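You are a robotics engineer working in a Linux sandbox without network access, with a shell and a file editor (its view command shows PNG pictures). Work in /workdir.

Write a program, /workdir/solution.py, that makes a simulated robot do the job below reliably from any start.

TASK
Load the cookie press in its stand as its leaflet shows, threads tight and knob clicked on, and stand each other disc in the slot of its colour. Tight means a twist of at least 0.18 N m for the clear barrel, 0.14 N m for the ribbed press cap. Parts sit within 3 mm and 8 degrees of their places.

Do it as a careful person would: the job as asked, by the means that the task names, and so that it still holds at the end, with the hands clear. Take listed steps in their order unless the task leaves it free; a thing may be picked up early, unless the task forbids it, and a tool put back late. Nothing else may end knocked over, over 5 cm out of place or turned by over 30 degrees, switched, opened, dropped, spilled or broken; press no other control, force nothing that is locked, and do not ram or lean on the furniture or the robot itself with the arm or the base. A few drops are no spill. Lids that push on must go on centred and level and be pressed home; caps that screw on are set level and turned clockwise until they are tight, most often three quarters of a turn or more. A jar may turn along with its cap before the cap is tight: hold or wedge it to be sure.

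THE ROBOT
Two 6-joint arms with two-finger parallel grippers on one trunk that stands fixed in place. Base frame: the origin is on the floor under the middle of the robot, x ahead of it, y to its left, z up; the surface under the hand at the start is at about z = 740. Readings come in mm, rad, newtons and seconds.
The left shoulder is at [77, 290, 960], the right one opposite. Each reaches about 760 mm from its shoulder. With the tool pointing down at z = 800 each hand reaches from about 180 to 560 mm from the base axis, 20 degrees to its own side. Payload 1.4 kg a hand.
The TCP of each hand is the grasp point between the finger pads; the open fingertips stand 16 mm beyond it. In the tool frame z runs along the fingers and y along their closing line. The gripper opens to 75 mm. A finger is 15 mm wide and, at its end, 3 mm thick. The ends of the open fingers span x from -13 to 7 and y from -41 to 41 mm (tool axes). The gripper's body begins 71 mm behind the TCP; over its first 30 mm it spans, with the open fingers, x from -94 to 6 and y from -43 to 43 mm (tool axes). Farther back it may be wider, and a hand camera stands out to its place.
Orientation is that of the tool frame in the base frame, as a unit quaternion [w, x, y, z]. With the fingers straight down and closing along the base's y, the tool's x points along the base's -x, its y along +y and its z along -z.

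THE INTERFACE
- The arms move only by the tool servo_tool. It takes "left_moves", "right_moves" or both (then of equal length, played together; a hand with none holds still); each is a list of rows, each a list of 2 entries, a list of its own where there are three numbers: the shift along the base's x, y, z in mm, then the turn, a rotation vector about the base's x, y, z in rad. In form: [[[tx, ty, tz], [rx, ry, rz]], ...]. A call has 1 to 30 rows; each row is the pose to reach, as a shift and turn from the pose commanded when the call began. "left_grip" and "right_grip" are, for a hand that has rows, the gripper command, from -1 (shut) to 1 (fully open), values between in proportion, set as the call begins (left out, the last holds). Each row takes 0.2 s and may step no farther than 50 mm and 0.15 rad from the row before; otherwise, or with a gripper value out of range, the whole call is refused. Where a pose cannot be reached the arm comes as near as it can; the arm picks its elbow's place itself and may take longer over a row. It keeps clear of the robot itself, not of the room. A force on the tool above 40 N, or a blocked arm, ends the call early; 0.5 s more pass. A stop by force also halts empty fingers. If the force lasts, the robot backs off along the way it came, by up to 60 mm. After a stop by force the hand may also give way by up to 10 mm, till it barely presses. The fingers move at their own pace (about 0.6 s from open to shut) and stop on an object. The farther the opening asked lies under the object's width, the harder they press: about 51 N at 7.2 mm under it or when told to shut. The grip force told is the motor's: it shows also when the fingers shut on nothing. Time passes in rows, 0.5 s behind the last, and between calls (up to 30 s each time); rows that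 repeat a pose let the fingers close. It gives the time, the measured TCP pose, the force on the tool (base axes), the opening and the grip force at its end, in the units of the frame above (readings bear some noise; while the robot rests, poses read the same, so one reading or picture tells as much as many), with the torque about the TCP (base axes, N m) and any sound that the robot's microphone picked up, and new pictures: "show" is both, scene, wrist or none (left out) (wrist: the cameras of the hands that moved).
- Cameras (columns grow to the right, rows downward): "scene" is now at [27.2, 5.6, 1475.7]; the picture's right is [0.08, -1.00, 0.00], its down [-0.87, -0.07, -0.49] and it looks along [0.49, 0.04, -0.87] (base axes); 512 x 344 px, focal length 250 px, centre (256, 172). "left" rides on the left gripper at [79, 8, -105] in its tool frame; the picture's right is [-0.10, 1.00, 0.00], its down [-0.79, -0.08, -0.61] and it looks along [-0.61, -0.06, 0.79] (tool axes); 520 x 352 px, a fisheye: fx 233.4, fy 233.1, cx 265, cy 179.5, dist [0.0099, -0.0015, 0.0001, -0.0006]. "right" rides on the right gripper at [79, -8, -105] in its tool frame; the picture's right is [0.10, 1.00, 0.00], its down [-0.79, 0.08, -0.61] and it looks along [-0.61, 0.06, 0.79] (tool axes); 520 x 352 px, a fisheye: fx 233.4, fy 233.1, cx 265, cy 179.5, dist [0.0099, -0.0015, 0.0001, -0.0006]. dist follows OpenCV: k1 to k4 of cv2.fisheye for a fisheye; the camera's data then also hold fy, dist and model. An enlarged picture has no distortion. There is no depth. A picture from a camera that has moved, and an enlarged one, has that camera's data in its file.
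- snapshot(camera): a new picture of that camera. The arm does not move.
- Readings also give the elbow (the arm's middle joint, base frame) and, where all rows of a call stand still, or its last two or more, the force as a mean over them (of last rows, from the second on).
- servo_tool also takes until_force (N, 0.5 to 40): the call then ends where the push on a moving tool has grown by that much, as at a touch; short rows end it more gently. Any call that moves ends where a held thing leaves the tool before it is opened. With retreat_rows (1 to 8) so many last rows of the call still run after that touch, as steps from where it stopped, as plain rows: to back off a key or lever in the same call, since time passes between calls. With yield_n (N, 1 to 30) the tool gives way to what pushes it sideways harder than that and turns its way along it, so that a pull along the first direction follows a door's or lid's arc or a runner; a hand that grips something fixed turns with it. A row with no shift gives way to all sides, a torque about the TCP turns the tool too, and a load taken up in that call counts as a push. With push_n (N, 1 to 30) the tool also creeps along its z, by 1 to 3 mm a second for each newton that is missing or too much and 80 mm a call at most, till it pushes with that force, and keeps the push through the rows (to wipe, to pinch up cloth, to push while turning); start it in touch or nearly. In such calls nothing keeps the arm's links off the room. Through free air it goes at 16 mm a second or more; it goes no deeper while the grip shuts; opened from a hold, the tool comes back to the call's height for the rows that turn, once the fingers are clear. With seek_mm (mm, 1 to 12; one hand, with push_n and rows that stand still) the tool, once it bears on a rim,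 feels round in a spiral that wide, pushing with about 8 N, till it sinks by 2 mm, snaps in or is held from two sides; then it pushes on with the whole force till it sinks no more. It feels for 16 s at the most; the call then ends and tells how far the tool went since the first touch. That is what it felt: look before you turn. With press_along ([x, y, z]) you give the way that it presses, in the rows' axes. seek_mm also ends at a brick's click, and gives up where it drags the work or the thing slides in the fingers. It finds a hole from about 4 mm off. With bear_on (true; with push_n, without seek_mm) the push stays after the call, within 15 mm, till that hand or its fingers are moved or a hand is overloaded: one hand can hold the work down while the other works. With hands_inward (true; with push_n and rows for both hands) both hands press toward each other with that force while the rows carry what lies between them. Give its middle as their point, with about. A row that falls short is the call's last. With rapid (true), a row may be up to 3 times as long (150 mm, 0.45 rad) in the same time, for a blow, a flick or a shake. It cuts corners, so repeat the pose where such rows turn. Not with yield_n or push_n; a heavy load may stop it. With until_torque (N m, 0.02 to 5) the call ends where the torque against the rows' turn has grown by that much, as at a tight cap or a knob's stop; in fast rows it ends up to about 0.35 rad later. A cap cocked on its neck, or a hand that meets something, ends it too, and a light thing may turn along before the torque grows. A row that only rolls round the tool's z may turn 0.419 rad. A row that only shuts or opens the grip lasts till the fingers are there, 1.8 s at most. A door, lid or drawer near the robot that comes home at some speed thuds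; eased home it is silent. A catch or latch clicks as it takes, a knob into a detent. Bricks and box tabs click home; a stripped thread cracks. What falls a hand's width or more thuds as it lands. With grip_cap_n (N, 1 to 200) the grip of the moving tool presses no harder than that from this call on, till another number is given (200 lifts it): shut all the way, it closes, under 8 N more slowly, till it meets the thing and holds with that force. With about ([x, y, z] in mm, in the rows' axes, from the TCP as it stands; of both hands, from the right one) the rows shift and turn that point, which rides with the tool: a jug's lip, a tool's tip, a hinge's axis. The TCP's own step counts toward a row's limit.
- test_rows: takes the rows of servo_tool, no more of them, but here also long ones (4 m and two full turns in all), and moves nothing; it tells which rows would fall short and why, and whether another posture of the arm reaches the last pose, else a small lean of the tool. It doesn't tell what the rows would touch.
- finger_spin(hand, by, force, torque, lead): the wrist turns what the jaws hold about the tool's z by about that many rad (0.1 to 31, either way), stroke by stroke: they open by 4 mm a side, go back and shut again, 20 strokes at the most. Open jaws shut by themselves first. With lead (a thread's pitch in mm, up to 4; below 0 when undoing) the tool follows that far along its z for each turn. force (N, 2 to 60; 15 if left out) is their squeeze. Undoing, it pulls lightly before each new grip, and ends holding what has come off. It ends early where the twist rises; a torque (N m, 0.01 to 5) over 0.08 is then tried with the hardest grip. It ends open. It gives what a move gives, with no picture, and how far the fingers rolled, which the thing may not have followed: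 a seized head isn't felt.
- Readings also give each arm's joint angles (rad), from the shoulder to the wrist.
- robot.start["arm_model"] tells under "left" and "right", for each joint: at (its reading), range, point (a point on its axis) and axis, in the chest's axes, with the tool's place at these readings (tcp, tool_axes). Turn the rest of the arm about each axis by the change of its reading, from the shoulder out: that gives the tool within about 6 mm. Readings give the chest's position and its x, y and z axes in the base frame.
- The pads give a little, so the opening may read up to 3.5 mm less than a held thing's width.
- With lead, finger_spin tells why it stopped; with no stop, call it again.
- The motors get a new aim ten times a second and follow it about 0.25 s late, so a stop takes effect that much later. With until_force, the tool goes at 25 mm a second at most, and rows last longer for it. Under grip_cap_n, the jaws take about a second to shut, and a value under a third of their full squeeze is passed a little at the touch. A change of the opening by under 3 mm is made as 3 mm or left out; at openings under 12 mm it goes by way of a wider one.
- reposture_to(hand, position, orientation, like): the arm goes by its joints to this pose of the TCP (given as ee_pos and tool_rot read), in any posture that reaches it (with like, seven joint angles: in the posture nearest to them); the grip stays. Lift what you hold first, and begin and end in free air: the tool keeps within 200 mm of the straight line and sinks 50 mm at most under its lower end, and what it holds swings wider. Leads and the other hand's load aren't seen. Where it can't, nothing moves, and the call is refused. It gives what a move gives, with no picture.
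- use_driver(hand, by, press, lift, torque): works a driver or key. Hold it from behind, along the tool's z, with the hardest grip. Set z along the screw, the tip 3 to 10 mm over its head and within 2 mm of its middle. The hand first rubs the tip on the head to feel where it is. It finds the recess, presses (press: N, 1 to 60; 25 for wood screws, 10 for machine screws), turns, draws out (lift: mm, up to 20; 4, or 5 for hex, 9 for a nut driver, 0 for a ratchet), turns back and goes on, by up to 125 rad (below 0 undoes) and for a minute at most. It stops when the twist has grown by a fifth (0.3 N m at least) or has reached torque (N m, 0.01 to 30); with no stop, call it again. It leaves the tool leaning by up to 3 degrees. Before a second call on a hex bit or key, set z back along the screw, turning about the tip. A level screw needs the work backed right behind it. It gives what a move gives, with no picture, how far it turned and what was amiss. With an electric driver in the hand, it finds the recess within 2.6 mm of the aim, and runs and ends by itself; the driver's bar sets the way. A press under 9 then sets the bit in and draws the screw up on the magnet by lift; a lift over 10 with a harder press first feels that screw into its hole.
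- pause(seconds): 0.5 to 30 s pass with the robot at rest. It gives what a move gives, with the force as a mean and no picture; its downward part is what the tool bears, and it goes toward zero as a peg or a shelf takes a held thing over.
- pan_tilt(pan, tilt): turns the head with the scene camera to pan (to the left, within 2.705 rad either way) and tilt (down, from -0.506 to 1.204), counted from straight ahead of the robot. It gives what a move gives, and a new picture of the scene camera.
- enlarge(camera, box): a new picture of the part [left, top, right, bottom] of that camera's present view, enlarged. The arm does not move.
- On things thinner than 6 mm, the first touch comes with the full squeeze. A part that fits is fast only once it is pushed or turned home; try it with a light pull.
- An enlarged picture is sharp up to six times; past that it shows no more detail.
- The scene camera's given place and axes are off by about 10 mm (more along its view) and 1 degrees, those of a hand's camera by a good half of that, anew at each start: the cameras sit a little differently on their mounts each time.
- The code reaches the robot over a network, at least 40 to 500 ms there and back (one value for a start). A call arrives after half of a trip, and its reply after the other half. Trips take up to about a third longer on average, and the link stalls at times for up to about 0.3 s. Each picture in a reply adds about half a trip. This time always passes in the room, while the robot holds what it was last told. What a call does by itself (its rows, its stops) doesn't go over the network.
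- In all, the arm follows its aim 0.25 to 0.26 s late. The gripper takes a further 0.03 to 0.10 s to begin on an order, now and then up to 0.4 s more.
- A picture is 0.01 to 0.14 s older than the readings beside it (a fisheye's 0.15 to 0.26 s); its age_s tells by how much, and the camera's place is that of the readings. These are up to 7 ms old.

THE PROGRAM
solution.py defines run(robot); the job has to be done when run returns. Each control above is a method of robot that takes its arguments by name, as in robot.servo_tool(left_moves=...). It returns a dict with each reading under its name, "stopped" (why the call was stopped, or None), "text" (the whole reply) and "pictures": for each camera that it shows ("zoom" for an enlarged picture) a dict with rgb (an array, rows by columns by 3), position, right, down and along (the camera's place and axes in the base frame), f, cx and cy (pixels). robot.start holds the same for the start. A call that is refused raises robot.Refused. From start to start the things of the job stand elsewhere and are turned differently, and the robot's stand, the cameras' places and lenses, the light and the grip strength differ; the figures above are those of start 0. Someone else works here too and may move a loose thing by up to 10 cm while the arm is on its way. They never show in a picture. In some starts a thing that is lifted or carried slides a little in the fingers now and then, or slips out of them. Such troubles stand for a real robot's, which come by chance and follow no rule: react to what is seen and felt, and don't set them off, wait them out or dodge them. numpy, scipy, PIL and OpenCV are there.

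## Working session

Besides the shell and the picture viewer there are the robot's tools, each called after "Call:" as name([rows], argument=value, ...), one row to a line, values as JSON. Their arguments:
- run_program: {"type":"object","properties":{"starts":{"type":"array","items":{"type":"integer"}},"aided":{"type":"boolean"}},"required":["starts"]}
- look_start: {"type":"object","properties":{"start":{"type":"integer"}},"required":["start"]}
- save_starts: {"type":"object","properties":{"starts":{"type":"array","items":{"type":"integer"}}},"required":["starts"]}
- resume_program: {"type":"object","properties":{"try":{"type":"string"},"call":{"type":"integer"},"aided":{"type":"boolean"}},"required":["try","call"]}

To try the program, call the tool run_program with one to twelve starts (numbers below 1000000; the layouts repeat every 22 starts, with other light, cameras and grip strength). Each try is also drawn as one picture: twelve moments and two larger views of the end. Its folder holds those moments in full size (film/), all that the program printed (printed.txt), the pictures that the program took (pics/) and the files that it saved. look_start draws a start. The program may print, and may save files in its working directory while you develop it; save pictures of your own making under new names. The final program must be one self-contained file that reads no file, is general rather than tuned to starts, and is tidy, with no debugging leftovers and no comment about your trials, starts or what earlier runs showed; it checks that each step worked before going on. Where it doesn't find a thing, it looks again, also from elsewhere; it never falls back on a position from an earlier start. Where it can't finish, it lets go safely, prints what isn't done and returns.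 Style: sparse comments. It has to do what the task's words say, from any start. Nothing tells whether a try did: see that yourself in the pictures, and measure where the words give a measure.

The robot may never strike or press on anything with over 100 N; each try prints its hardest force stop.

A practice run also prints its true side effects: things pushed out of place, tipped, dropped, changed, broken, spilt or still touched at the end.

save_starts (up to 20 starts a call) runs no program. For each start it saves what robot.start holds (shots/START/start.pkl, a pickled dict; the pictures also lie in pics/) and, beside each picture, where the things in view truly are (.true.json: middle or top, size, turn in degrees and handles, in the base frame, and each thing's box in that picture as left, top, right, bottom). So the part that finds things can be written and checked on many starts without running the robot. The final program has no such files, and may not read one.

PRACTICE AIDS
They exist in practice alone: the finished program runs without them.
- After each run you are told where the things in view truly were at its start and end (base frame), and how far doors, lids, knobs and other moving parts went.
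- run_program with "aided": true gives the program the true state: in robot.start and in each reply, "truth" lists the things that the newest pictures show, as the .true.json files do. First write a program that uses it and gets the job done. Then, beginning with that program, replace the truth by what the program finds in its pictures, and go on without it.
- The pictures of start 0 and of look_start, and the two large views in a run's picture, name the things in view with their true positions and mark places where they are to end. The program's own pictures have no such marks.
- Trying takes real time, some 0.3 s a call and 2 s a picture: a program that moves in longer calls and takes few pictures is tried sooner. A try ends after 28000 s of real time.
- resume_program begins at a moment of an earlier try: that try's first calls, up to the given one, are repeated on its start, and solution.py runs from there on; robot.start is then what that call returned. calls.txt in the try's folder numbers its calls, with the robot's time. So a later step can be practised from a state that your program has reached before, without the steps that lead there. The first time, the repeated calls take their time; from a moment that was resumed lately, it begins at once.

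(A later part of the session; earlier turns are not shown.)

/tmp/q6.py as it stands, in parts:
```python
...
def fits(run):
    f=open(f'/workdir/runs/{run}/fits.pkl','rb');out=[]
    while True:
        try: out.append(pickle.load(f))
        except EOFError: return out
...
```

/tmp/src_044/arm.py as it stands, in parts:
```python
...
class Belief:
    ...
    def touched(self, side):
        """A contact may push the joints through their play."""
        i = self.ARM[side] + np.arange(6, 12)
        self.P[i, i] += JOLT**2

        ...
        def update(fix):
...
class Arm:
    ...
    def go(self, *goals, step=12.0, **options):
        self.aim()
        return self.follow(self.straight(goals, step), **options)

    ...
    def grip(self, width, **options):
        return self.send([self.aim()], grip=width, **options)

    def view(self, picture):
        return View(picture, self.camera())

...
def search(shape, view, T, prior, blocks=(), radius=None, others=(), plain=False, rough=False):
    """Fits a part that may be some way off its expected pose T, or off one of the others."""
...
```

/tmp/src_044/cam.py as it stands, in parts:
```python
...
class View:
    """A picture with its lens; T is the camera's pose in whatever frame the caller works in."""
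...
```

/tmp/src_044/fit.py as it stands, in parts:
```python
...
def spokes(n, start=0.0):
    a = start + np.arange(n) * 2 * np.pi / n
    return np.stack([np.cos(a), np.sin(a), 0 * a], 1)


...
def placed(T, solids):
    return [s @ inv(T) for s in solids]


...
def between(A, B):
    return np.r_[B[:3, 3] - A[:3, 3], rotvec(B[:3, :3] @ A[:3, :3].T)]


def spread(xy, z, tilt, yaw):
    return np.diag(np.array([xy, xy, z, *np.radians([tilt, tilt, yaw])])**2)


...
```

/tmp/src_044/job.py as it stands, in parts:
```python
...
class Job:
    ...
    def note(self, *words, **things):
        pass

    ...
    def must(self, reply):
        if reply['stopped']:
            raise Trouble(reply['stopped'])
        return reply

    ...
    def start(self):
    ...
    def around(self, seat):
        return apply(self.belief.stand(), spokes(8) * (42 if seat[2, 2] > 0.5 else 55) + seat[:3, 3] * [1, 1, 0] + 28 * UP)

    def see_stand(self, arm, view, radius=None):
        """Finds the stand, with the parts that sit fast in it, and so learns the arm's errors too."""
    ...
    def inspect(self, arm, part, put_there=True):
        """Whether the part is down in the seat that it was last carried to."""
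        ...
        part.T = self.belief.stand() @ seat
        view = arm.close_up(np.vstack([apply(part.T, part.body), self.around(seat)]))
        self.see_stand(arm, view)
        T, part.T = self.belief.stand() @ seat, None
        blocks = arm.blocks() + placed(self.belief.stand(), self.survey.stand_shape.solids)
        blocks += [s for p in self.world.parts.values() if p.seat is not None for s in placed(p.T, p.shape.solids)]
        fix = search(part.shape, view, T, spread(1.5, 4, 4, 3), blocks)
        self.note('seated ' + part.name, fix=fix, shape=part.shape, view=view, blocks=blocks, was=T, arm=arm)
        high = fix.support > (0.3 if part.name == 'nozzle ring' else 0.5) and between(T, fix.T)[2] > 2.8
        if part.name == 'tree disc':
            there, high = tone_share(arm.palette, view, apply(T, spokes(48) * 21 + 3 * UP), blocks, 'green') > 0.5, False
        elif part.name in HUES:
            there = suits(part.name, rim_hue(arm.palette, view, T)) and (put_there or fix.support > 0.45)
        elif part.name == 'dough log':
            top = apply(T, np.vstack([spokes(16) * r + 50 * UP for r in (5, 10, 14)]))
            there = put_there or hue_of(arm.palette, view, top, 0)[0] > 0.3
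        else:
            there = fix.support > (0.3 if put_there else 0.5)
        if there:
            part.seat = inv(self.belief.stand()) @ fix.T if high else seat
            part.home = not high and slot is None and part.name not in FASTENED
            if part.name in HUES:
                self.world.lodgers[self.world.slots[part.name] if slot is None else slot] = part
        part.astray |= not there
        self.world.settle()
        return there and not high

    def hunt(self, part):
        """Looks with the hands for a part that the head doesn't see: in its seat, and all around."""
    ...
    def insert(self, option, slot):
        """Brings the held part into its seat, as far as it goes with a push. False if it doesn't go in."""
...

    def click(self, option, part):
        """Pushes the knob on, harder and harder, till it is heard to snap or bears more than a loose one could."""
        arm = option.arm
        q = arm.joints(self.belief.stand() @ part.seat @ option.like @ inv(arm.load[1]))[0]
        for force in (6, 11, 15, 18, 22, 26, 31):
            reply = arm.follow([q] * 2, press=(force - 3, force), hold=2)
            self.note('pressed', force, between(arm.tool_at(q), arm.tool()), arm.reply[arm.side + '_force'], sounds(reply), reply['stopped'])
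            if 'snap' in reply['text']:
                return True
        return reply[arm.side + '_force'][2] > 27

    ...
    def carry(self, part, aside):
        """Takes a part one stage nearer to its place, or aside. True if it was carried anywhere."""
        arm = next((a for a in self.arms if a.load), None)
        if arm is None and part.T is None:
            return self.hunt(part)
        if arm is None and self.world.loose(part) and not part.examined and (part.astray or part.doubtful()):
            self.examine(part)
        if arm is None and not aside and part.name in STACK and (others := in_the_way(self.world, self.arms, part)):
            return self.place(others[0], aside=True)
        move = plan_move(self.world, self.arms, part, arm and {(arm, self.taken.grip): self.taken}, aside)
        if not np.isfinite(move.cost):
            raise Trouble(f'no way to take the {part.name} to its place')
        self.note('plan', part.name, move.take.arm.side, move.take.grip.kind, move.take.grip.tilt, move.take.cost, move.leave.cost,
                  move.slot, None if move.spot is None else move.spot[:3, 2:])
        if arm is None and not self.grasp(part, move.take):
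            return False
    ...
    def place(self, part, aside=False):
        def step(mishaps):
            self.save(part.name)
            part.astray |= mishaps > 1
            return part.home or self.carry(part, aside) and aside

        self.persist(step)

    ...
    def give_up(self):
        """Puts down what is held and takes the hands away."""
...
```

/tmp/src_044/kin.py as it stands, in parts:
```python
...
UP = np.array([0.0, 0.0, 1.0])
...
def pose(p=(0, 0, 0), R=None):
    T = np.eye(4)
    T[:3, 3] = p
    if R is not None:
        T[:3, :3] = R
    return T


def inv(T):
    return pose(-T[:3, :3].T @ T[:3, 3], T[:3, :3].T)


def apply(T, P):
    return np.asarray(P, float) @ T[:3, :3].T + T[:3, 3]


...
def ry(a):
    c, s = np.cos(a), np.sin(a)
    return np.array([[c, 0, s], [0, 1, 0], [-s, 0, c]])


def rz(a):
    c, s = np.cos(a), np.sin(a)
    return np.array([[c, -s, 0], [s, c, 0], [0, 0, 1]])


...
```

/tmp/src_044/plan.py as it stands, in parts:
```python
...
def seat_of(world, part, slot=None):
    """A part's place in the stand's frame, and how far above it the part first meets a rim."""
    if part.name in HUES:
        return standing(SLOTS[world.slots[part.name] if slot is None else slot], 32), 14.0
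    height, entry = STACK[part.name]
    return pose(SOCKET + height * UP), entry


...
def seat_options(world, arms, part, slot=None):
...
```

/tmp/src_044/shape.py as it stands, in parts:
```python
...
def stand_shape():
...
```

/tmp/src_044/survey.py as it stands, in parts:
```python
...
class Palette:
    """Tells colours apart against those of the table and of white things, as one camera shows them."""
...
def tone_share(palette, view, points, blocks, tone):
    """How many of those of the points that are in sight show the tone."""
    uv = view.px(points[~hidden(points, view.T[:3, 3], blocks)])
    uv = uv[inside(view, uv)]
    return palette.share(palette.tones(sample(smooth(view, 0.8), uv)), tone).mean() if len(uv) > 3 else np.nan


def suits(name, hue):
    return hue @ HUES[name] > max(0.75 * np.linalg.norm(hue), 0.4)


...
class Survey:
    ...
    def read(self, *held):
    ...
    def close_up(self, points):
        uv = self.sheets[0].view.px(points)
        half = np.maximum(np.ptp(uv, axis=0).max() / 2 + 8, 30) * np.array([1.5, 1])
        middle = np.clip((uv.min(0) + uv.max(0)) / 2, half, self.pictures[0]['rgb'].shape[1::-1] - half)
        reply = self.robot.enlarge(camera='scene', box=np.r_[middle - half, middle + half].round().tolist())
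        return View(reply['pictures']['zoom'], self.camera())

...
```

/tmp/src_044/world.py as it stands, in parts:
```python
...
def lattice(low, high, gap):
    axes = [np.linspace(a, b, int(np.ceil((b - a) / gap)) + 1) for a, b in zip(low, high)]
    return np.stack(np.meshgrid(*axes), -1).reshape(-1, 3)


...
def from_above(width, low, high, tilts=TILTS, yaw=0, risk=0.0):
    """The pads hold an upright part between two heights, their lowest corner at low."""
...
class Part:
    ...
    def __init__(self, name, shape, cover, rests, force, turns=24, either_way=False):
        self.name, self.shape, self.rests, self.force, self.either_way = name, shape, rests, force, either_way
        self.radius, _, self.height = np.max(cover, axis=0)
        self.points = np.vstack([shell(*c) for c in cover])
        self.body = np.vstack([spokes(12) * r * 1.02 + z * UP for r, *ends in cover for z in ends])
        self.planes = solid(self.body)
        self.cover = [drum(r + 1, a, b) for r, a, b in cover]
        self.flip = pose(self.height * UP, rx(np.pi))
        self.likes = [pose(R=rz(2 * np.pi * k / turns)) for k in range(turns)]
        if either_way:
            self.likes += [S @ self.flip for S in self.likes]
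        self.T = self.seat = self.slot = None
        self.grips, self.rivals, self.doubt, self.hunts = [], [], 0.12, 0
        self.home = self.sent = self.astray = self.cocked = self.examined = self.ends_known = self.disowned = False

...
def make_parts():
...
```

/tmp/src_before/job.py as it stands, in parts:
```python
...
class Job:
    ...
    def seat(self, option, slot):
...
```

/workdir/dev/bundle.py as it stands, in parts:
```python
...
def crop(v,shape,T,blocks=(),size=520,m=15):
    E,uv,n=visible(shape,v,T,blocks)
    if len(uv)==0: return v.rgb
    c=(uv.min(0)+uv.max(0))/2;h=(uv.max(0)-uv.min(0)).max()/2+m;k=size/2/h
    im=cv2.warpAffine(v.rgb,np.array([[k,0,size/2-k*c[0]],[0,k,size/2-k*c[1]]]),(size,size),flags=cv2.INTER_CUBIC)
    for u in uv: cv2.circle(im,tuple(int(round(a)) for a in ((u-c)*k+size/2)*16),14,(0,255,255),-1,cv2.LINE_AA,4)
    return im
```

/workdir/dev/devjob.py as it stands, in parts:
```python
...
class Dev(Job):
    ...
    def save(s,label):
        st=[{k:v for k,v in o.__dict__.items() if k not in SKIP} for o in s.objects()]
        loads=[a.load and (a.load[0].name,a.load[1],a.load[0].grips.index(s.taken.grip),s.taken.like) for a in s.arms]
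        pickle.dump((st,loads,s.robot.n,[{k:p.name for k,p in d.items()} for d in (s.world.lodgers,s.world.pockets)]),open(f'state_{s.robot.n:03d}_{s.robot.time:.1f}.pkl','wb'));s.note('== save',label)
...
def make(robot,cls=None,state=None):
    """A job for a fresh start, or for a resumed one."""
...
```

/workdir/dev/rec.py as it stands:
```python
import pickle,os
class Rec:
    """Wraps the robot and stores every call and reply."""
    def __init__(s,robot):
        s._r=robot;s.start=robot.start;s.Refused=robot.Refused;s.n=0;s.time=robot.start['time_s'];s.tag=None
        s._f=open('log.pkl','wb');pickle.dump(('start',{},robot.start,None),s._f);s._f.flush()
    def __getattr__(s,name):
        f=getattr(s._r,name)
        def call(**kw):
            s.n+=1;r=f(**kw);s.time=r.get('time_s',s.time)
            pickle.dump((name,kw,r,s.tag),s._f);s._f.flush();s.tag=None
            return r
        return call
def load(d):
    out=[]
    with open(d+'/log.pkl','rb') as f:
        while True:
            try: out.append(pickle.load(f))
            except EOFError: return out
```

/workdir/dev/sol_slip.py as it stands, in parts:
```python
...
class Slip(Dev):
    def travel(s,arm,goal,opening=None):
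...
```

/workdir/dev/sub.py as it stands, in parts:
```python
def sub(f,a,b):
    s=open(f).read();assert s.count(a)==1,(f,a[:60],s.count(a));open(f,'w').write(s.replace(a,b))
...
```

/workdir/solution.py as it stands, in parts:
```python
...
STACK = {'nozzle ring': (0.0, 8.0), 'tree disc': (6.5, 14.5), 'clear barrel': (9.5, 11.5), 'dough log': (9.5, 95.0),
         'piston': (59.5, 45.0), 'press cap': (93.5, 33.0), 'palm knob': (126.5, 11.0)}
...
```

```bash
cd /workdir && . dev/env && cat > /tmp/q9.py <<'E'
import json,sys
from devjob import *
def pic(f):
    p=json.load(open(f+'.json'));p['rgb']=np.array(Image.open(f+'.png').convert('RGB'));return p
v=View(pic('/workdir/runs/045_start204/pics/105_zoom'))
parts=make_parts()
import inspect as I
stand=stand_shape() if 'stand_shape' in globals() else None
ring=parts['nozzle ring'];tree=parts['tree disc']
T0=pose([453,-65,761.5],rz(np.radians(25)))
best=max((search(ring.shape,v,T0@pose(R=rz(np.radians(a))),spread(12,12,3,8),(),30) for a in range(-30,31,10)),key=lambda f:f.count)
print('ring',best.support,best.count,between(T0,best.T))
R=best.T;blocks=placed(R,ring.shape.solids)
res=[]
for a in range(0,360,45):
    for t in (0,15,30):
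        if t==0 and a: continue
        G=R@pose((0,0,8+24*np.sin(np.radians(t))*0.7),rz(np.radians(a))@ry(np.radians(t)))@pose((0,0,-1.5))
        f=search(tree.shape,v,G,spread(3,4,10,3),blocks)
        L=inv(R)@f.T
        res.append((f.count,f.support,a,t,apply(L,[0,0,1.5]).round(1),np.degrees(np.arccos(L[2,2])).round(),L[:2,2].round(2),f))
for r in sorted(res,key=lambda r:-r[0])[:6]: print(r[:-1])
print([r[:-1] for r in res if r[3]==0])
Image.fromarray(crop(v,tree.shape,sorted(res,key=lambda r:-r[0])[0][-1].T,blocks)).save('/tmp/a.png')
E
python3 /tmp/q9.py
```

```text
ring 0.4666666666666667 77 [-9.84  7.62  2.15  0.01  0.06  0.04]
(37, np.float64(0.5138888888888888), 90, 15, array([ 1.7, -3. , 18.7]), np.float64(32.0), array([-0.14,  0.51]))
(36, np.float64(0.5070422535211268), 135, 15, array([ 1.6, -3. , 18.7]), np.float64(32.0), array([-0.17,  0.5 ]))
(36, np.float64(0.5142857142857142), 135, 30, array([ 1.4, -2.4, 18.6]), np.float64(36.0), array([-0.22,  0.54]))
(26, np.float64(0.4482758620689655), 90, 30, array([ 2.6, -1.6, 18.7]), np.float64(38.0), array([ 0.02,  0.62]))
(25, np.float64(0.3968253968253968), 180, 15, array([ 1.6, -2.3, 16.2]), np.float64(6.0), array([-0.06, -0.09]))
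(21, np.float64(0.3684210526315789), 0, 0, array([ 1.8, -4. , 11.6]), np.float64(11.0), array([-0.03, -0.18]))
[(21, np.float64(0.3684210526315789), 0, 0, array([ 1.8, -4. , 11.6]), np.float64(11.0), array([-0.03, -0.18]))]
```

```bash
cd /workdir && . dev/env && python3 - <<'E'
from sub import sub
sub('src/survey.py','''def suits(name, hue):''','''def disc_on_ring(palette, view, seat, blocks, benefit):
    """The pose in which the tree disc shows: in its seat, which has the benefit, leaning in the ring or on top of it."""
    def score(T):
        within, beyond = (apply(T, spokes(48) * r + 3 * UP) for r in (21.5, 27))
        return np.nan_to_num(tone_share(palette, view, within, blocks, 'green') - tone_share(palette, view, beyond, (), 'green'))

    leaning = [pose(R=rz(a)) @ pose((24.6 - 24 * np.cos(t), 0, 22 * np.sin(t)), ry(-t))
               for a in np.radians(range(0, 360, 20)) for t in np.radians([14, 23, 32, 41])]
    on_top = [pose(p) for p in lattice((-28, -28, 14.5), (28, 28, 14.5), 4) if 4 < np.hypot(*p[:2]) < 31]
    best, T = max(((score(seat @ S), seat @ S) for S in leaning + on_top), key=lambda found: found[0])
    if score(seat) > max(best - benefit, 0.45):
        return seat
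    return T if best > 0.55 else None


def suits(name, hue):''')
E
cat > /tmp/q10.py <<'E'
import json,sys
from devjob import *
import survey as SV
def scores(palette,view,seat,blocks):
    def score(T):
        within, beyond = (apply(T, spokes(48) * r + 3 * UP) for r in (21.5, 27))
        return np.nan_to_num(tone_share(palette, view, within, blocks, 'green') - tone_share(palette, view, beyond, (), 'green'))
    leaning = [pose(R=rz(a)) @ pose((24.6 - 24 * np.cos(t), 0, 22 * np.sin(t)), ry(-t)) for a in np.radians(range(0, 360, 20)) for t in np.radians([14, 23, 32, 41])]
    on_top = [pose(p) for p in lattice((-28, -28, 14.5), (28, 28, 14.5), 4) if 4 < np.hypot(*p[:2]) < 31]
    l=max(leaning,key=lambda S:score(seat@S));o=max(on_top,key=lambda S:score(seat@S))
    return '%.2f lean %.2f (%.0f) top %.2f %s'%(score(seat),score(seat@l),np.degrees(np.arccos(l[2,2])),score(seat@o),o[:2,3])
if __name__=='__main__':
  for d in sorted(glob.glob('/workdir/runs/'+sys.argv[1])):
    if not os.path.exists(d+'/fits.pkl') or not glob.glob(d+'/state_*'): continue
    st=pickle.load(open(sorted(glob.glob(d+'/state_*'))[-1],'rb'))[0]
    with open(d+'/fits.pkl','rb') as f:
        while True:
            try: n,name,vd,T,was,blocks,x=pickle.load(f)
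            except EOFError: break
            if name!='seated tree disc': continue
            v=View.__new__(View);v.__dict__.update(vd)
            pal=st[4 if str(x['arm']['side'])=='left' else 5]['palette']
            t=time.time();print(os.path.basename(d),n,scores(pal,v,was,blocks),'%.1fs'%(time.time()-t),flush=True)
E
python3 /tmp/q10.py '0[34]*' > /tmp/q10.txt; wc -l /tmp/q10.txt; awk '{m=($5>$8?$5:$8); print $3-m, $0}' /tmp/q10.txt | sort -n | head -16; awk '{print $3}' /tmp/q10.txt | sort -n | tr '\n' ' '
```

```text
89 /tmp/q10.txt
-1.02 041_start115 110 -0.03 lean 0.60 (41) top 0.99 [ 8. -4.] 0.2s
-1.02 041_start115 121 -0.03 lean 0.60 (41) top 0.99 [ 8. -4.] 0.2s
-1.02 044_start137 53 -0.02 lean 0.18 (41) top 1.00 [-24.  -8.] 0.2s
-1.01 041_start115 142 -0.03 lean 0.60 (41) top 0.98 [ 8. -4.] 0.2s
-0.92 041_start115 100 0.08 lean 0.65 (41) top 1.00 [ 8. -4.] 0.2s
-0.92 041_start115 132 0.08 lean 0.68 (41) top 1.00 [ 8. -4.] 0.2s
-0.24 038_start106 72 0.57 lean 0.81 (14) top 0.42 [ -4. -12.] 0.2s
-0.2 034_start38 64 0.79 lean 0.99 (14) top 0.45 [-8. -8.] 0.2s
-0.2 044_start135 61 0.80 lean 1.00 (14) top 0.46 [ 8. -8.] 0.2s
-0.19 038_start103 74 0.81 lean 1.00 (14) top 0.44 [-8. -8.] 0.2s
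-0.19 042_start123 70 0.81 lean 1.00 (14) top 0.42 [-4. -8.] 0.2s
-0.19 042_start125 65 0.81 lean 1.00 (14) top 0.46 [-4. -8.] 0.2s
-0.18 034_start39 65 0.82 lean 1.00 (14) top 0.47 [-8. -8.] 0.2s
-0.18 034_start79 70 0.82 lean 1.00 (14) top 0.46 [-8. -8.] 0.2s
-0.18 036_start82 67 0.82 lean 1.00 (14) top 0.46 [-8. -8.] 0.2s
-0.18 036_start83 92 0.82 lean 1.00 (14) top 0.45 [-8. -8.] 0.2s
-0.03 -0.03 -0.03 -0.02 0.00 0.00 0.00 0.00 0.08 0.08 0.57 0.79 0.79 0.80 0.80 0.81 0.81 0.81 0.82 0.82 0.82 0.82 0.82 0.82 0.82 0.82 0.83 0.84 0.84 0.84 0.85 0.85 0.86 0.86 0.86 0.86 0.86 0.87 0.87 0.87 0.87 0.87 0.87 0.88 0.88 0.88 0.88 0.88 0.88 0.88 0.88 0.88 0.88 0.89 0.89 0.89 0.89 0.90 0.90 0.90 0.90 0.90 0.90 0.90 0.91 0.91 0.91 0.91 0.91 0.92 0.92 0.93 0.93 0.93 0.93 0.93 0.93 0.93 0.93 0.93 0.94 0.94 0.94 0.96 0.96 0.97 0.97 0.99 1.00 
```

```bash
cd /workdir && . dev/env && python3 - <<'E'
import re
s=open('src/survey.py').read()
a=s.index('def disc_on_ring');b=s.index('def suits(')
s=s[:a]+'''def disc_on_ring(palette, view, seat, blocks, benefit):
    """How the tree disc lies off its seat: not at all, given this benefit, leaning in the ring or on top of it."""
    def score(S):
        within, beyond = (apply(S, spokes(48) * r + 3 * UP) for r in (21.5, 27.5))
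        at_rim = within + (eye - within) * (14.5 - within[:, 2:]) / (eye[2] - within[:, 2:])
        within = within[(within[:, 2] > 14.5) | (np.linalg.norm(at_rim[:, :2], axis=1) < 23)]
        shares = (tone_share(palette, view, apply(seat, P), hiding, 'green') for P, hiding in ((within, blocks), (beyond, ())))
        return np.nan_to_num(next(shares) - next(shares))

    eye = apply(inv(seat), view.T[:3, 3])
    leaning = [pose(R=rz(a)) @ pose((24.6 - 24 * np.cos(t), 0, 22 * np.sin(t)), ry(-t))
               for a in np.radians(range(0, 360, 20)) for t in np.radians([14, 23, 32, 41])]
    on_top = [pose(p) for p in lattice((-28, -28, 14.5), (28, 28, 14.5), 4) if 4 < np.hypot(*p[:2]) < 31]
    best = max(leaning + on_top, key=score)
    if score(pose()) > max(score(best) - benefit, 0.45):
        return pose()
    return best if score(best) > 0.55 else None


'''+s[b:]
open('src/survey.py','w').write(s)
s=open('/tmp/q10.py').read()
a=s.index('    def score(T)');b=s.index('    leaning = ')
s=s[:a]+'''    eye = apply(inv(seat), view.T[:3, 3])
    def score(T):
        S=inv(seat)@T
        within, beyond = (apply(S, spokes(48) * r + 3 * UP) for r in (21.5, 27.5))
        at_rim = within + (eye - within) * (14.5 - within[:, 2:]) / (eye[2] - within[:, 2:])
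        within = within[(within[:, 2] > 14.5) | (np.linalg.norm(at_rim[:, :2], axis=1) < 23)]
        shares = (tone_share(palette, view, apply(seat, P), hiding, 'green') for P, hiding in ((within, blocks), (beyond, ())))
        return np.nan_to_num(next(shares) - next(shares))
'''+s[b:]
open('/tmp/q10.py','w').write(s)
E
python3 /tmp/q10.py '0[34]*' > /tmp/q10.txt; awk '{m=($5>$8?$5:$8); print $3-m, $0}' /tmp/q10.txt | sort -n | sed -n 6,14p; awk '{print $3}' /tmp/q10.txt | sort -n | tr '\n' ' '
cat > /tmp/q11.py <<'E'
import sys;sys.path.insert(0,'/tmp')
from q10 import *
def pic(f):
    p=json.load(open(f+'.json'));p['rgb']=np.array(Image.open(f+'.png').convert('RGB'));return p
v=View(pic('/workdir/runs/045_start204/pics/105_zoom'))
ring=make_parts()['nozzle ring'];T0=pose([453,-65,761.5],rz(np.radians(25)))
R=max((search(ring.shape,v,T0@pose(R=rz(np.radians(a))),spread(12,12,3,8),(),30) for a in range(-30,31,10)),key=lambda f:f.count).T
w=[f[:-4] for f in sorted(glob.glob('/workdir/runs/045_start204/pics/*_left.png'))][2];print(w)
pal=Palette(View(pic(w)))
print(scores(pal,v,R@pose(6.5*UP),placed(R,ring.shape.solids)))
E
python3 /tmp/q11.py
```

```text
-0.9 041_start115 142 0.08 lean 0.62 (41) top 0.98 [ 8. -4.] 0.2s
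-0.18 037_start96 60 0.00 lean 0.00 (14) top 0.18 [ 28.  12.] 0.2s
-0.15 038_start106 72 0.66 lean 0.81 (14) top 0.42 [ -4. -12.] 0.2s
-0.06 042_start123 70 0.94 lean 1.00 (14) top 0.42 [ -4. -12.] 0.2s
-0.03 034_start38 64 0.96 lean 0.99 (14) top 0.45 [-8. -8.] 0.2s
-0.03 038_start104 72 0.92 lean 0.95 (14) top 0.39 [-4. -8.] 0.2s
-0.03 041_start120 73 0.96 lean 0.99 (14) top 0.44 [ -4. -12.] 0.2s
-0.02 036_start85 72 0.98 lean 1.00 (14) top 0.41 [  8. -12.] 0.2s
-0.01 037_start75 95 0.99 lean 1.00 (14) top 0.41 [  4.  12.] 0.2s
-0.09 0.00 0.00 0.00 0.00 0.07 0.08 0.08 0.08 0.08 0.66 0.89 0.92 0.94 0.95 0.96 0.96 0.98 0.99 0.99 1.00 1.00 1.00 1.00 1.00 1.00 1.00 1.00 1.00 1.00 1.00 1.00 1.00 1.00 1.00 1.00 1.00 1.00 1.00 1.00 1.00 1.00 1.00 1.00 1.00 1.00 1.00 1.00 1.00 1.00 1.00 1.00 1.00 1.00 1.00 1.00 1.00 1.00 1.00 1.00 1.00 1.00 1.00 1.00 1.00 1.00 1.00 1.00 1.00 1.00 1.00 1.00 1.00 1.00 1.00 1.00 1.00 1.00 1.00 1.00 1.00 1.00 1.00 1.00 1.00 1.00 1.00 1.00 1.00 /workdir/runs/045_start204/pics/015_left
0.50 lean 1.00 (32) top 0.50 [ 4. -8.]
```

```bash
cd /workdir && . dev/env && python3 - <<'E'
from sub import sub
sub('src/survey.py','''    """How the tree disc lies off its seat: not at all, given this benefit, leaning in the ring or on top of it."""''',
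'''    """The pose in which the tree disc shows: its seat, which has this benefit, leaning in the ring or on top of it."""''')
sub('src/survey.py','''        shares = (tone_share(palette, view, apply(seat, P), hiding, 'green') for P, hiding in ((within, blocks), (beyond, ())))
        return np.nan_to_num(next(shares) - next(shares))
''','''        return np.nan_to_num(green(within, blocks) - green(beyond, ()))
''')
sub('src/survey.py','''    def score(S):
        within, beyond''','''    def green(points, screens):
        return tone_share(palette, view, apply(seat, points), screens, 'green')

    def score(S):
        within, beyond''')
sub('src/survey.py','''        return pose()
    return best if score(best) > 0.55 else None''','''        return seat
    return seat @ best if score(best) > 0.55 else None''')
sub('src/job.py','''        high = fix.support > (0.3 if part.name == 'nozzle ring' else 0.5) and between(T, fix.T)[2] > 2.8
        if part.name == 'tree disc':
            there, high = tone_share(arm.palette, view, apply(T, spokes(48) * 21 + 3 * UP), blocks, 'green') > 0.5, False
''','''        found, high = fix.T, fix.support > (0.3 if part.name == 'nozzle ring' else 0.5) and between(T, fix.T)[2] > 2.8
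        if part.name == 'tree disc':
            found = disc_on_ring(arm.palette, view, T, blocks, 0.25 + 0.1 * part.tampings)
            there, high = found is not None, found is not T
            self.note('on ring', there and (inv(T) @ found)[:3, 2:])
''')
sub('src/job.py','''inv(self.belief.stand()) @ fix.T if high else seat''','''inv(self.belief.stand()) @ found if high else seat''')
sub('src/world.py','''        self.grips, self.rivals, self.doubt, self.hunts = [], [], 0.12, 0
''','''        self.grips, self.rivals, self.doubt, self.hunts, self.tampings = [], [], 0.12, 0, 0
''')
sub('src/job.py','''    def click(self, option, part):''','''    def tamp(self, part):
        """Draws a disc that lies askew on the ring over the bore with the fingertips, and presses it down."""
        option = min(seat_options(self.world, self.arms, part).values(), key=lambda o: o.cost)
        arm, G = option.arm, option.like @ from_above(26, 3, 12, [option.grip.tilt])[0].G
        seat, entry = seat_of(self.world, part)
        off = (part.seat - seat)[:3, 3] * [0.85, 0.85, 0]

        def tool(h, shift=0):
            return self.belief.stand() @ pose(shift + h * UP) @ seat @ G

        self.travel(arm, tool(entry + 36, off), 26)
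        self.see_stand(arm, arm.close_up(self.around(seat)))
        self.must(arm.go(tool(entry + 14, off), tool(entry, off), step=6, hold=1, free=False))
        self.note('on disc', between(tool(entry, off), arm.tool()), arm.reply[arm.side + '_force'])
        self.must(arm.go(tool(entry, off), tool(entry), tool(4), step=2, hold=2, press=3))
        self.note('tamped', between(tool(0), arm.tool()), arm.reply[arm.side + '_force'])
        self.belief.touched(arm.side)
        self.must(arm.go(tool(entry + 6), step=7))
        self.must(arm.go(tool(entry + 32), hold=1, grip=70))
        part.tampings += 1
        return self.inspect(arm, part)

    def click(self, option, part):''')
sub('src/job.py','''            return self.hunt(part)
''','''            return self.hunt(part)
        if arm is None and part.name == 'tree disc' and part.seat is not None:
            return self.tamp(part)
''')
sub('src/job.py','''            return part.home or self.carry(part, aside) and aside
''','''            return part.home or aside and part.seat is not None or self.carry(part, aside) and aside
''')
E
cat dev/sol_slip.py; cat dev/sol_main.py
```

```text
import sys;sys.path[:0]=['/workdir/src','/workdir/dev']
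from devjob import *
SETS=[['nozzle ring','piston'],['tree disc','palm knob'],['clear barrel','shell disc'],['dough log','press cap'],['clear barrel','heart disc'],['tree disc','star disc']]
class Slip(Dev):
    def travel(s,arm,goal,opening=None):
        if arm.load and arm.load[0].name in s.drops and goal.ndim==2:
            name=arm.load[0].name;s.drops.remove(name);f=min(s.rng.uniform(0,1),1)
            for o in s.arms:
                if o is not arm: s.park(o)
            arm.aim();stops=route(arm,arm.joints(goal)[0],arm.width,s.world.obstacles(arm.load[0]),arm.load)
            fine=[q for a,b in zip([arm.q]+stops,stops) for q in np.linspace(a,b,int(np.abs(b-a).max()/0.03)+2)[1:]]
            k=int(f*(len(fine)-1));arm.parked=False;arm.swing(fine[k%6:k+1:6],hold=1)
            arm.follow(fine[k:k+6:2],grip=min(arm.width+14,75),hold=2,free=False);arm.grip(0);s.note('INJECT drop',name,f,arm.tool()[:3,3])
            raise Trouble('injected')
        super().travel(arm,goal,opening)
def run(robot):
    j,resumed=make(robot,Slip);n=int(os.getcwd().split('start')[-1])
    if not resumed: j.rng=np.random.default_rng(n);j.drops=list(SETS[n%len(SETS)])
    try:
        if not resumed: j.start()
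        j.work()
        j.note('DONE')
    except Exception as e:
        j.note('CRASH',repr(e));print(traceback.format_exc()[-600:] if not isinstance(e,Trouble) else e);j.give_up()
import sys;sys.path[:0]=['/workdir/src','/workdir/dev']
from devjob import *
def run(robot):
    j,resumed=make(robot)
    try:
        if not resumed: j.start()
        j.work()
        j.note('DONE')
    except Exception as e:
        j.note('CRASH',repr(e));print(traceback.format_exc()[-400:] if not isinstance(e,Trouble) else e);j.give_up()
```

```bash
cd /workdir && . dev/env && python3 - <<'E'
from sub import sub
sub('src/job.py','''            return part.home or aside and part.seat is not None or self.carry(part, aside) and aside
''','''            return part.home or aside and part in self.world.lodgers.values() or self.carry(part, aside) and aside
''')
E
cat > dev/sol_tamp.py <<'E'
import sys;sys.path[:0]=['/workdir/src','/workdir/dev']
from devjob import *
class Off(Dev):
    def let_go(s,arm,grip,rise,hold_still=False):
        if arm.load[0].name=='tree disc' and s.offs:
            d=s.offs.pop();T=arm.tool();arm.go(pose(2*UP)@T,pose(d+2*UP)@T,step=3,hold=2,free=False)
            s.note('INJECT offset',d,between(T,arm.tool()))
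        super().let_go(arm,grip,rise,hold_still)
def run(robot):
    j,resumed=make(robot,Off);n=int(os.getcwd().split('start')[-1])
    if not resumed:
        a=np.random.default_rng(n).uniform(0,6.28);j.offs=[[4,6,8,12,18,24][n%6]*np.array([np.cos(a),np.sin(a),0])]
    try:
        if not resumed: j.start()
        for name in list(STACK)[:2]: j.place(j.world.parts[name])
        j.note('DONE')
    except Exception as e:
        j.note('CRASH',repr(e));print(traceback.format_exc()[-600:] if not isinstance(e,Trouble) else e);j.give_up()
E
cp dev/sol_tamp.py solution.py
```

```text
(no output)
```

Call:
run_program(starts=[150,151,152,153,154,155], aided=true)

```text
start 150: the program ran to its end; ended at 100 s after 66 calls; force stops 0; side effects: none; picture: runs/046_start150/film.png
truly, at the start (base frame, mm): slate press stand middle [427.0, -10.0, 755.0], turned -89.0 degrees; nozzle ring middle [315.0, 97.0, 750.0], turned 78.0 degrees; tree disc middle [331.0, 282.0, 759.0], turned -100.0 degrees; chilled dough log middle [318.0, -231.0, 765.0], turned 155.0 degrees; press piston middle [599.0, -262.0, 779.0], turned 99.0 degrees; star disc middle [581.0, -55.0, 769.0], turned 21.0 degrees; heart disc middle [555.0, 13.0, 769.0], turned 21.0 degrees; fish disc middle [594.0, -88.0, 769.0], turned 21.0 degrees; clear barrel middle [516.0, 272.0, 764.0], turned 15.0 degrees; ribbed press cap middle [570.0, -184.0, 748.0], turned 168.0 degrees; black palm knob middle [425.0, -240.0, 754.0], turned -55.0 degrees; disc rest middle [331.0, 282.0, 749.0], turned 80.0 degrees; dough coaster middle [375.0, -335.0, 742.0], turned 90.0 degrees; purple lead middle [365.0, 420.0, 742.0]; purple round plug middle [463.0, 394.0, 746.0], turned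 -90.0 degrees; white disc holder middle [575.0, -38.0, 749.0], turned -69.0 degrees
truly, at the end (base frame, mm): slate press stand middle [427.0, -10.0, 755.0], turned -89.0 degrees; nozzle ring middle [426.0, 75.0, 772.0], turned 31.0 degrees; tree disc middle [426.0, 76.0, 770.0], turned -132.0 degrees; chilled dough log middle [318.0, -231.0, 765.0], turned 155.0 degrees; press piston middle [599.0, -262.0, 779.0], turned 99.0 degrees; star disc middle [581.0, -55.0, 769.0], turned 21.0 degrees; heart disc middle [555.0, 13.0, 769.0], turned 21.0 degrees; fish disc middle [594.0, -88.0, 769.0], turned 21.0 degrees; shell disc middle [568.0, -21.0, 769.0], turned 21.0 degrees; clear barrel middle [516.0, 272.0, 764.0], turned 15.0 degrees; ribbed press cap middle [570.0, -184.0, 748.0], turned 168.0 degrees; black palm knob middle [425.0, -240.0, 754.0], turned -55.0 degrees; white disc holder middle [575.0, -38.0, 749.0], turned -69.0 degrees; disc rest middle [331.0, 282.0, 749.0], turned 80.0 degrees; cookie press leaflet middle [762.0, 45.0, 873.0], turned -87.0 degrees; purple round plug middle [463.0, 394.0, 746.0], turned -90.0 degrees

start 151: the program ran to its end; ended at 453 s after 265 calls; force stops 0; side effects: none; picture: runs/046_start151/film.png
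truly, at the start (base frame, mm): slate press stand middle [453.0, -152.0, 755.0], turned -100.0 degrees; nozzle ring middle [592.0, 27.0, 750.0], turned -130.0 degrees; tree disc middle [331.0, 100.0, 759.0], turned -83.0 degrees; chilled dough log middle [317.0, -215.0, 765.0], turned 68.0 degrees; press piston middle [548.0, -342.0, 779.0], turned 2.0 degrees; star disc middle [601.0, -148.0, 769.0], turned 10.0 degrees; heart disc middle [589.0, -77.0, 769.0], turned 10.0 degrees; fish disc middle [607.0, -183.0, 769.0], turned 10.0 degrees; shell disc middle [595.0, -112.0, 769.0], turned 10.0 degrees; clear barrel middle [569.0, 155.0, 764.0], turned 88.0 degrees; ribbed press cap middle [530.0, -430.0, 748.0], turned 138.0 degrees; black palm knob middle [331.0, -279.0, 754.0], turned -82.0 degrees; disc rest middle [331.0, 100.0, 749.0], turned 97.0 degrees; dough coaster middle [375.0, -435.0, 742.0], turned 90.0 degrees; purple lead middle [365.0, 320.0, 742.0]; white disc holder middle [598.0, -130.0, 749.0], turned -80.0 degrees
truly, at the end (base frame, mm): slate press stand middle [453.0, -152.0, 755.0], turned -100.0 degrees; nozzle ring middle [468.0, -68.0, 772.0], turned -159.0 degrees; tree disc middle [463.0, -69.0, 779.0], turned -108.0 degrees; chilled dough log middle [317.0, -215.0, 765.0], turned 68.0 degrees; press piston middle [548.0, -342.0, 779.0], turned 2.0 degrees; star disc middle [601.0, -148.0, 769.0], turned 10.0 degrees; heart disc middle [589.0, -77.0, 769.0], turned 10.0 degrees; fish disc middle [607.0, -183.0, 769.0], turned 10.0 degrees; shell disc middle [595.0, -112.0, 769.0], turned 10.0 degrees; clear barrel middle [569.0, 155.0, 764.0], turned 88.0 degrees; ribbed press cap middle [530.0, -430.0, 748.0], turned 138.0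 degrees; black palm knob middle [331.0, -279.0, 754.0], turned -82.0 degrees; blue lead middle [365.0, 436.0, 742.0]; dough coaster middle [375.0, -435.0, 742.0], turned 90.0 degrees; purple lead middle [365.0, 320.0, 742.0]; blue flat plug middle [462.0, 462.0, 745.0], turned -90.0 degrees
the work does not get on

start 152: the program ran to its end; ended at 171 s after 83 calls; force stops 0; side effects: none; picture: runs/046_start152/film.png
truly, at the start (base frame, mm): slate press stand middle [459.0, -78.0, 755.0], turned 97.0 degrees; nozzle ring middle [317.0, 167.0, 750.0], turned -30.0 degrees; tree disc middle [363.0, 307.0, 759.0], turned -107.0 degrees; chilled dough log middle [418.0, -264.0, 768.0], turned 163.0 degrees; press piston middle [331.0, -202.0, 779.0], turned -141.0 degrees; star disc middle [590.0, -55.0, 769.0], turned 6.0 degrees; heart disc middle [583.0, 17.0, 769.0], turned 6.0 degrees; fish disc middle [593.0, -90.0, 769.0], turned 6.0 degrees; shell disc middle [586.0, -19.0, 769.0], turned 6.0 degrees; clear barrel middle [577.0, 228.0, 764.0], turned -100.0 degrees; ribbed press cap middle [339.0, -21.0, 748.0], turned 173.0 degrees; black palm knob middle [467.0, -328.0, 754.0], turned -175.0 degrees; disc rest middle [363.0, 307.0, 749.0], turned 73.0 degrees; dough coaster middle [390.0, -296.0, 742.0], turned 87.0 degrees; white disc holder middle [588.0, -37.0, 749.0], turned -84.0 degrees; purple lead middle [365.0, 420.0, 742.0]
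truly, at the end (base frame, mm): slate press stand middle [459.0, -78.0, 755.0], turned 97.0 degrees; nozzle ring middle [469.0, -162.0, 772.0], turned -83.0 degrees; tree disc middle [470.0, -163.0, 770.0], turned -145.0 degrees; chilled dough log middle [418.0, -264.0, 768.0], turned 163.0 degrees; press piston middle [331.0, -202.0, 779.0], turned -141.0 degrees; star disc middle [590.0, -55.0, 769.0], turned 6.0 degrees; fish disc middle [593.0, -90.0, 769.0], turned 6.0 degrees; shell disc middle [586.0, -19.0, 769.0], turned 6.0 degrees; clear barrel middle [577.0, 228.0, 764.0], turned -100.0 degrees; ribbed press cap middle [339.0, -21.0, 748.0], turned 173.0 degrees; black palm knob middle [467.0, -328.0, 754.0], turned -175.0 degrees; dough coaster middle [390.0, -296.0, 742.0], turned 87.0 degrees; white disc holder middle [588.0, -37.0, 749.0], turned -84.0 degrees; cookie press leaflet middle [748.0, -78.0, 873.0], turned -92.0 degrees; purple lead middle [365.0, 420.0, 742.0]; blue lead middle [364.0, 536.0, 742.0]

start 153: the program ran to its end; ended at 150 s after 86 calls; force stops 0; side effects: none; picture: runs/046_start153/film.png
truly, at the start (base frame, mm): slate press stand middle [366.0, -14.0, 755.0], turned -89.0 degrees; nozzle ring middle [222.0, 38.0, 750.0], turned -113.0 degrees; tree disc middle [236.0, 294.0, 759.0], turned -99.0 degrees; chilled dough log middle [302.0, -203.0, 765.0], turned 3.0 degrees; press piston middle [329.0, 192.0, 779.0], turned 167.0 degrees; star disc middle [481.0, -113.0, 769.0], turned 7.0 degrees; heart disc middle [473.0, -41.0, 769.0], turned 7.0 degrees; fish disc middle [485.0, -148.0, 769.0], turned 7.0 degrees; shell disc middle [477.0, -77.0, 769.0], turned 7.0 degrees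; clear barrel middle [461.0, 223.0, 764.0], turned -108.0 degrees; ribbed press cap middle [215.0, -195.0, 748.0], turned -140.0 degrees; black palm knob middle [252.0, -87.0, 754.0], turned 65.0 degrees; dough coaster middle [275.0, -335.0, 742.0], turned 90.0 degrees; disc rest middle [236.0, 294.0, 749.0], turned 81.0 degrees; white disc holder middle [479.0, -95.0, 749.0], turned -83.0 degrees; purple round plug middle [363.0, 394.0, 746.0], turned -90.0 degrees
truly, at the end (base frame, mm): slate press stand middle [366.0, -14.0, 755.0], turned -89.0 degrees; nozzle ring middle [365.0, 71.0, 772.0], turned 151.0 degrees; tree disc middle [368.0, 69.0, 778.0], turned -83.0 degrees; chilled dough log middle [302.0, -203.0, 765.0], turned 3.0 degrees; press piston middle [329.0, 192.0, 779.0], turned 167.0 degrees; star disc middle [481.0, -113.0, 769.0], turned 7.0 degrees; heart disc middle [473.0, -41.0, 769.0], turned 7.0 degrees; fish disc middle [485.0, -148.0, 769.0], turned 7.0 degrees; shell disc middle [477.0, -77.0, 769.0], turned 7.0 degrees; clear barrel middle [461.0, 223.0, 764.0], turned -108.0 degrees; ribbed press cap middle [215.0, -195.0, 748.0], turned -140.0 degrees; black palm knob middle [252.0, -87.0, 754.0], turned 65.0 degrees; white disc holder middle [479.0, -95.0, 749.0], turned -83.0 degrees; disc rest middle [236.0, 294.0, 749.0], turned 81.0 degrees; cookie press leaflet middle [654.0, -55.0, 873.0], turned -88.0 degrees; purple round plug middle [363.0, 394.0, 746.0], turned -90.0 degrees

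start 154: the program ran to its end; ended at 155 s after 100 calls; force stops 0; side effects: none; picture: runs/046_start154/film.png
truly, at the start (base frame, mm): slate press stand middle [440.0, -141.0, 755.0], turned -94.0 degrees; nozzle ring middle [344.0, 68.0, 750.0], turned 84.0 degrees; tree disc middle [421.0, 259.0, 759.0], turned -122.0 degrees; chilled dough log middle [583.0, -228.0, 765.0], turned 139.0 degrees; press piston middle [328.0, -226.0, 779.0], turned -128.0 degrees; heart disc middle [549.0, 49.0, 769.0], turned 16.0 degrees; fish disc middle [578.0, -55.0, 769.0], turned 16.0 degrees; shell disc middle [559.0, 14.0, 769.0], turned 16.0 degrees; clear barrel middle [548.0, 232.0, 764.0], turned 40.0 degrees; ribbed press cap middle [307.0, -130.0, 748.0], turned 177.0 degrees; black palm knob middle [541.0, -138.0, 754.0], turned 88.0 degrees; dough coaster middle [375.0, -335.0, 742.0], turned 90.0 degrees; disc rest middle [421.0, 259.0, 749.0], turned 58.0 degrees; white disc holder middle [564.0, -3.0, 749.0], turned -74.0 degrees; purple lead middle [365.0, 420.0, 742.0]; purple round plug middle [463.0, 394.0, 746.0], turned -90.0 degrees
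truly, at the end (base frame, mm): slate press stand middle [440.0, -141.0, 755.0], turned -94.0 degrees; nozzle ring middle [446.0, -56.0, 772.0], turned 86.0 degrees; tree disc middle [435.0, -62.0, 784.0], turned 174.0 degrees; chilled dough log middle [583.0, -228.0, 765.0], turned 139.0 degrees; press piston middle [328.0, -226.0, 779.0], turned -128.0 degrees; star disc middle [569.0, -21.0, 769.0], turned 16.0 degrees; heart disc middle [549.0, 49.0, 769.0], turned 16.0 degrees; fish disc middle [578.0, -55.0, 769.0], turned 16.0 degrees; shell disc middle [559.0, 14.0, 769.0], turned 16.0 degrees; clear barrel middle [548.0, 232.0, 764.0], turned 40.0 degrees; ribbed press cap middle [307.0, -130.0, 748.0], turned 177.0 degrees; black palm knob middle [541.0, -138.0, 754.0], turned 88.0 degrees; white disc holder middle [564.0, -3.0, 749.0], turned -74.0 degrees; dough coaster middle [375.0, -335.0, 742.0], turned 90.0 degrees; cookie press leaflet middle [759.0, 54.0, 873.0], turned -85.0 degrees; disc rest middle [421.0, 259.0, 749.0], turned 58.0 degrees

start 155: the program ran to its end; ended at 149 s after 93 calls; force stops 0; side effects: none; picture: runs/046_start155/film.png
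truly, at the start (base frame, mm): slate press stand middle [618.0, 102.0, 755.0], turned -101.0 degrees; nozzle ring middle [450.0, -41.0, 750.0], turned -143.0 degrees; tree disc middle [493.0, 98.0, 759.0], turned -77.0 degrees; chilled dough log middle [440.0, -289.0, 765.0], turned -23.0 degrees; press piston middle [525.0, -321.0, 779.0], turned -174.0 degrees; star disc middle [561.0, -223.0, 769.0], turned -3.0 degrees; heart disc middle [564.0, -151.0, 769.0], turned -3.0 degrees; fish disc middle [559.0, -259.0, 769.0], turned -3.0 degrees; shell disc middle [563.0, -187.0, 769.0], turned -3.0 degrees; clear barrel middle [392.0, 191.0, 764.0], turned -120.0 degrees; ribbed press cap middle [708.0, -199.0, 748.0], turned 1.0 degrees; black palm knob middle [567.0, -389.0, 754.0], turned -61.0 degrees; disc rest middle [493.0, 98.0, 749.0], turned 103.0 degrees; dough coaster middle [475.0, -435.0, 742.0], turned 90.0 degrees; purple lead middle [465.0, 320.0, 742.0]; purple round plug middle [563.0, 294.0, 746.0], turned -90.0 degrees
truly, at the end (base frame, mm): slate press stand middle [618.0, 102.0, 755.0], turned -101.0 degrees; nozzle ring middle [634.0, 186.0, 772.0], turned -100.0 degrees; tree disc middle [634.0, 186.0, 770.0], turned -75.0 degrees; chilled dough log middle [440.0, -289.0, 765.0], turned -23.0 degrees; press piston middle [525.0, -321.0, 779.0], turned -174.0 degrees; star disc middle [561.0, -223.0, 769.0], turned -3.0 degrees; heart disc middle [564.0, -151.0, 769.0], turned -3.0 degrees; fish disc middle [559.0, -259.0, 769.0], turned -3.0 degrees; shell disc middle [563.0, -187.0, 769.0], turned -3.0 degrees; clear barrel middle [392.0, 191.0, 764.0], turned -120.0 degrees; ribbed press cap middle [708.0, -199.0, 748.0], turned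 1.0 degrees; black palm knob middle [567.0, -389.0, 754.0], turned -61.0 degrees; purple work lamp middle [670.0, 295.0, 784.0], turned -90.0 degrees; purple round plug middle [563.0, 294.0, 746.0], turned -90.0 degrees; disc rest middle [493.0, 98.0, 749.0], turned 103.0 degrees; purple flat plug middle [562.0, 346.0, 745.0], turned -90.0 degrees
```

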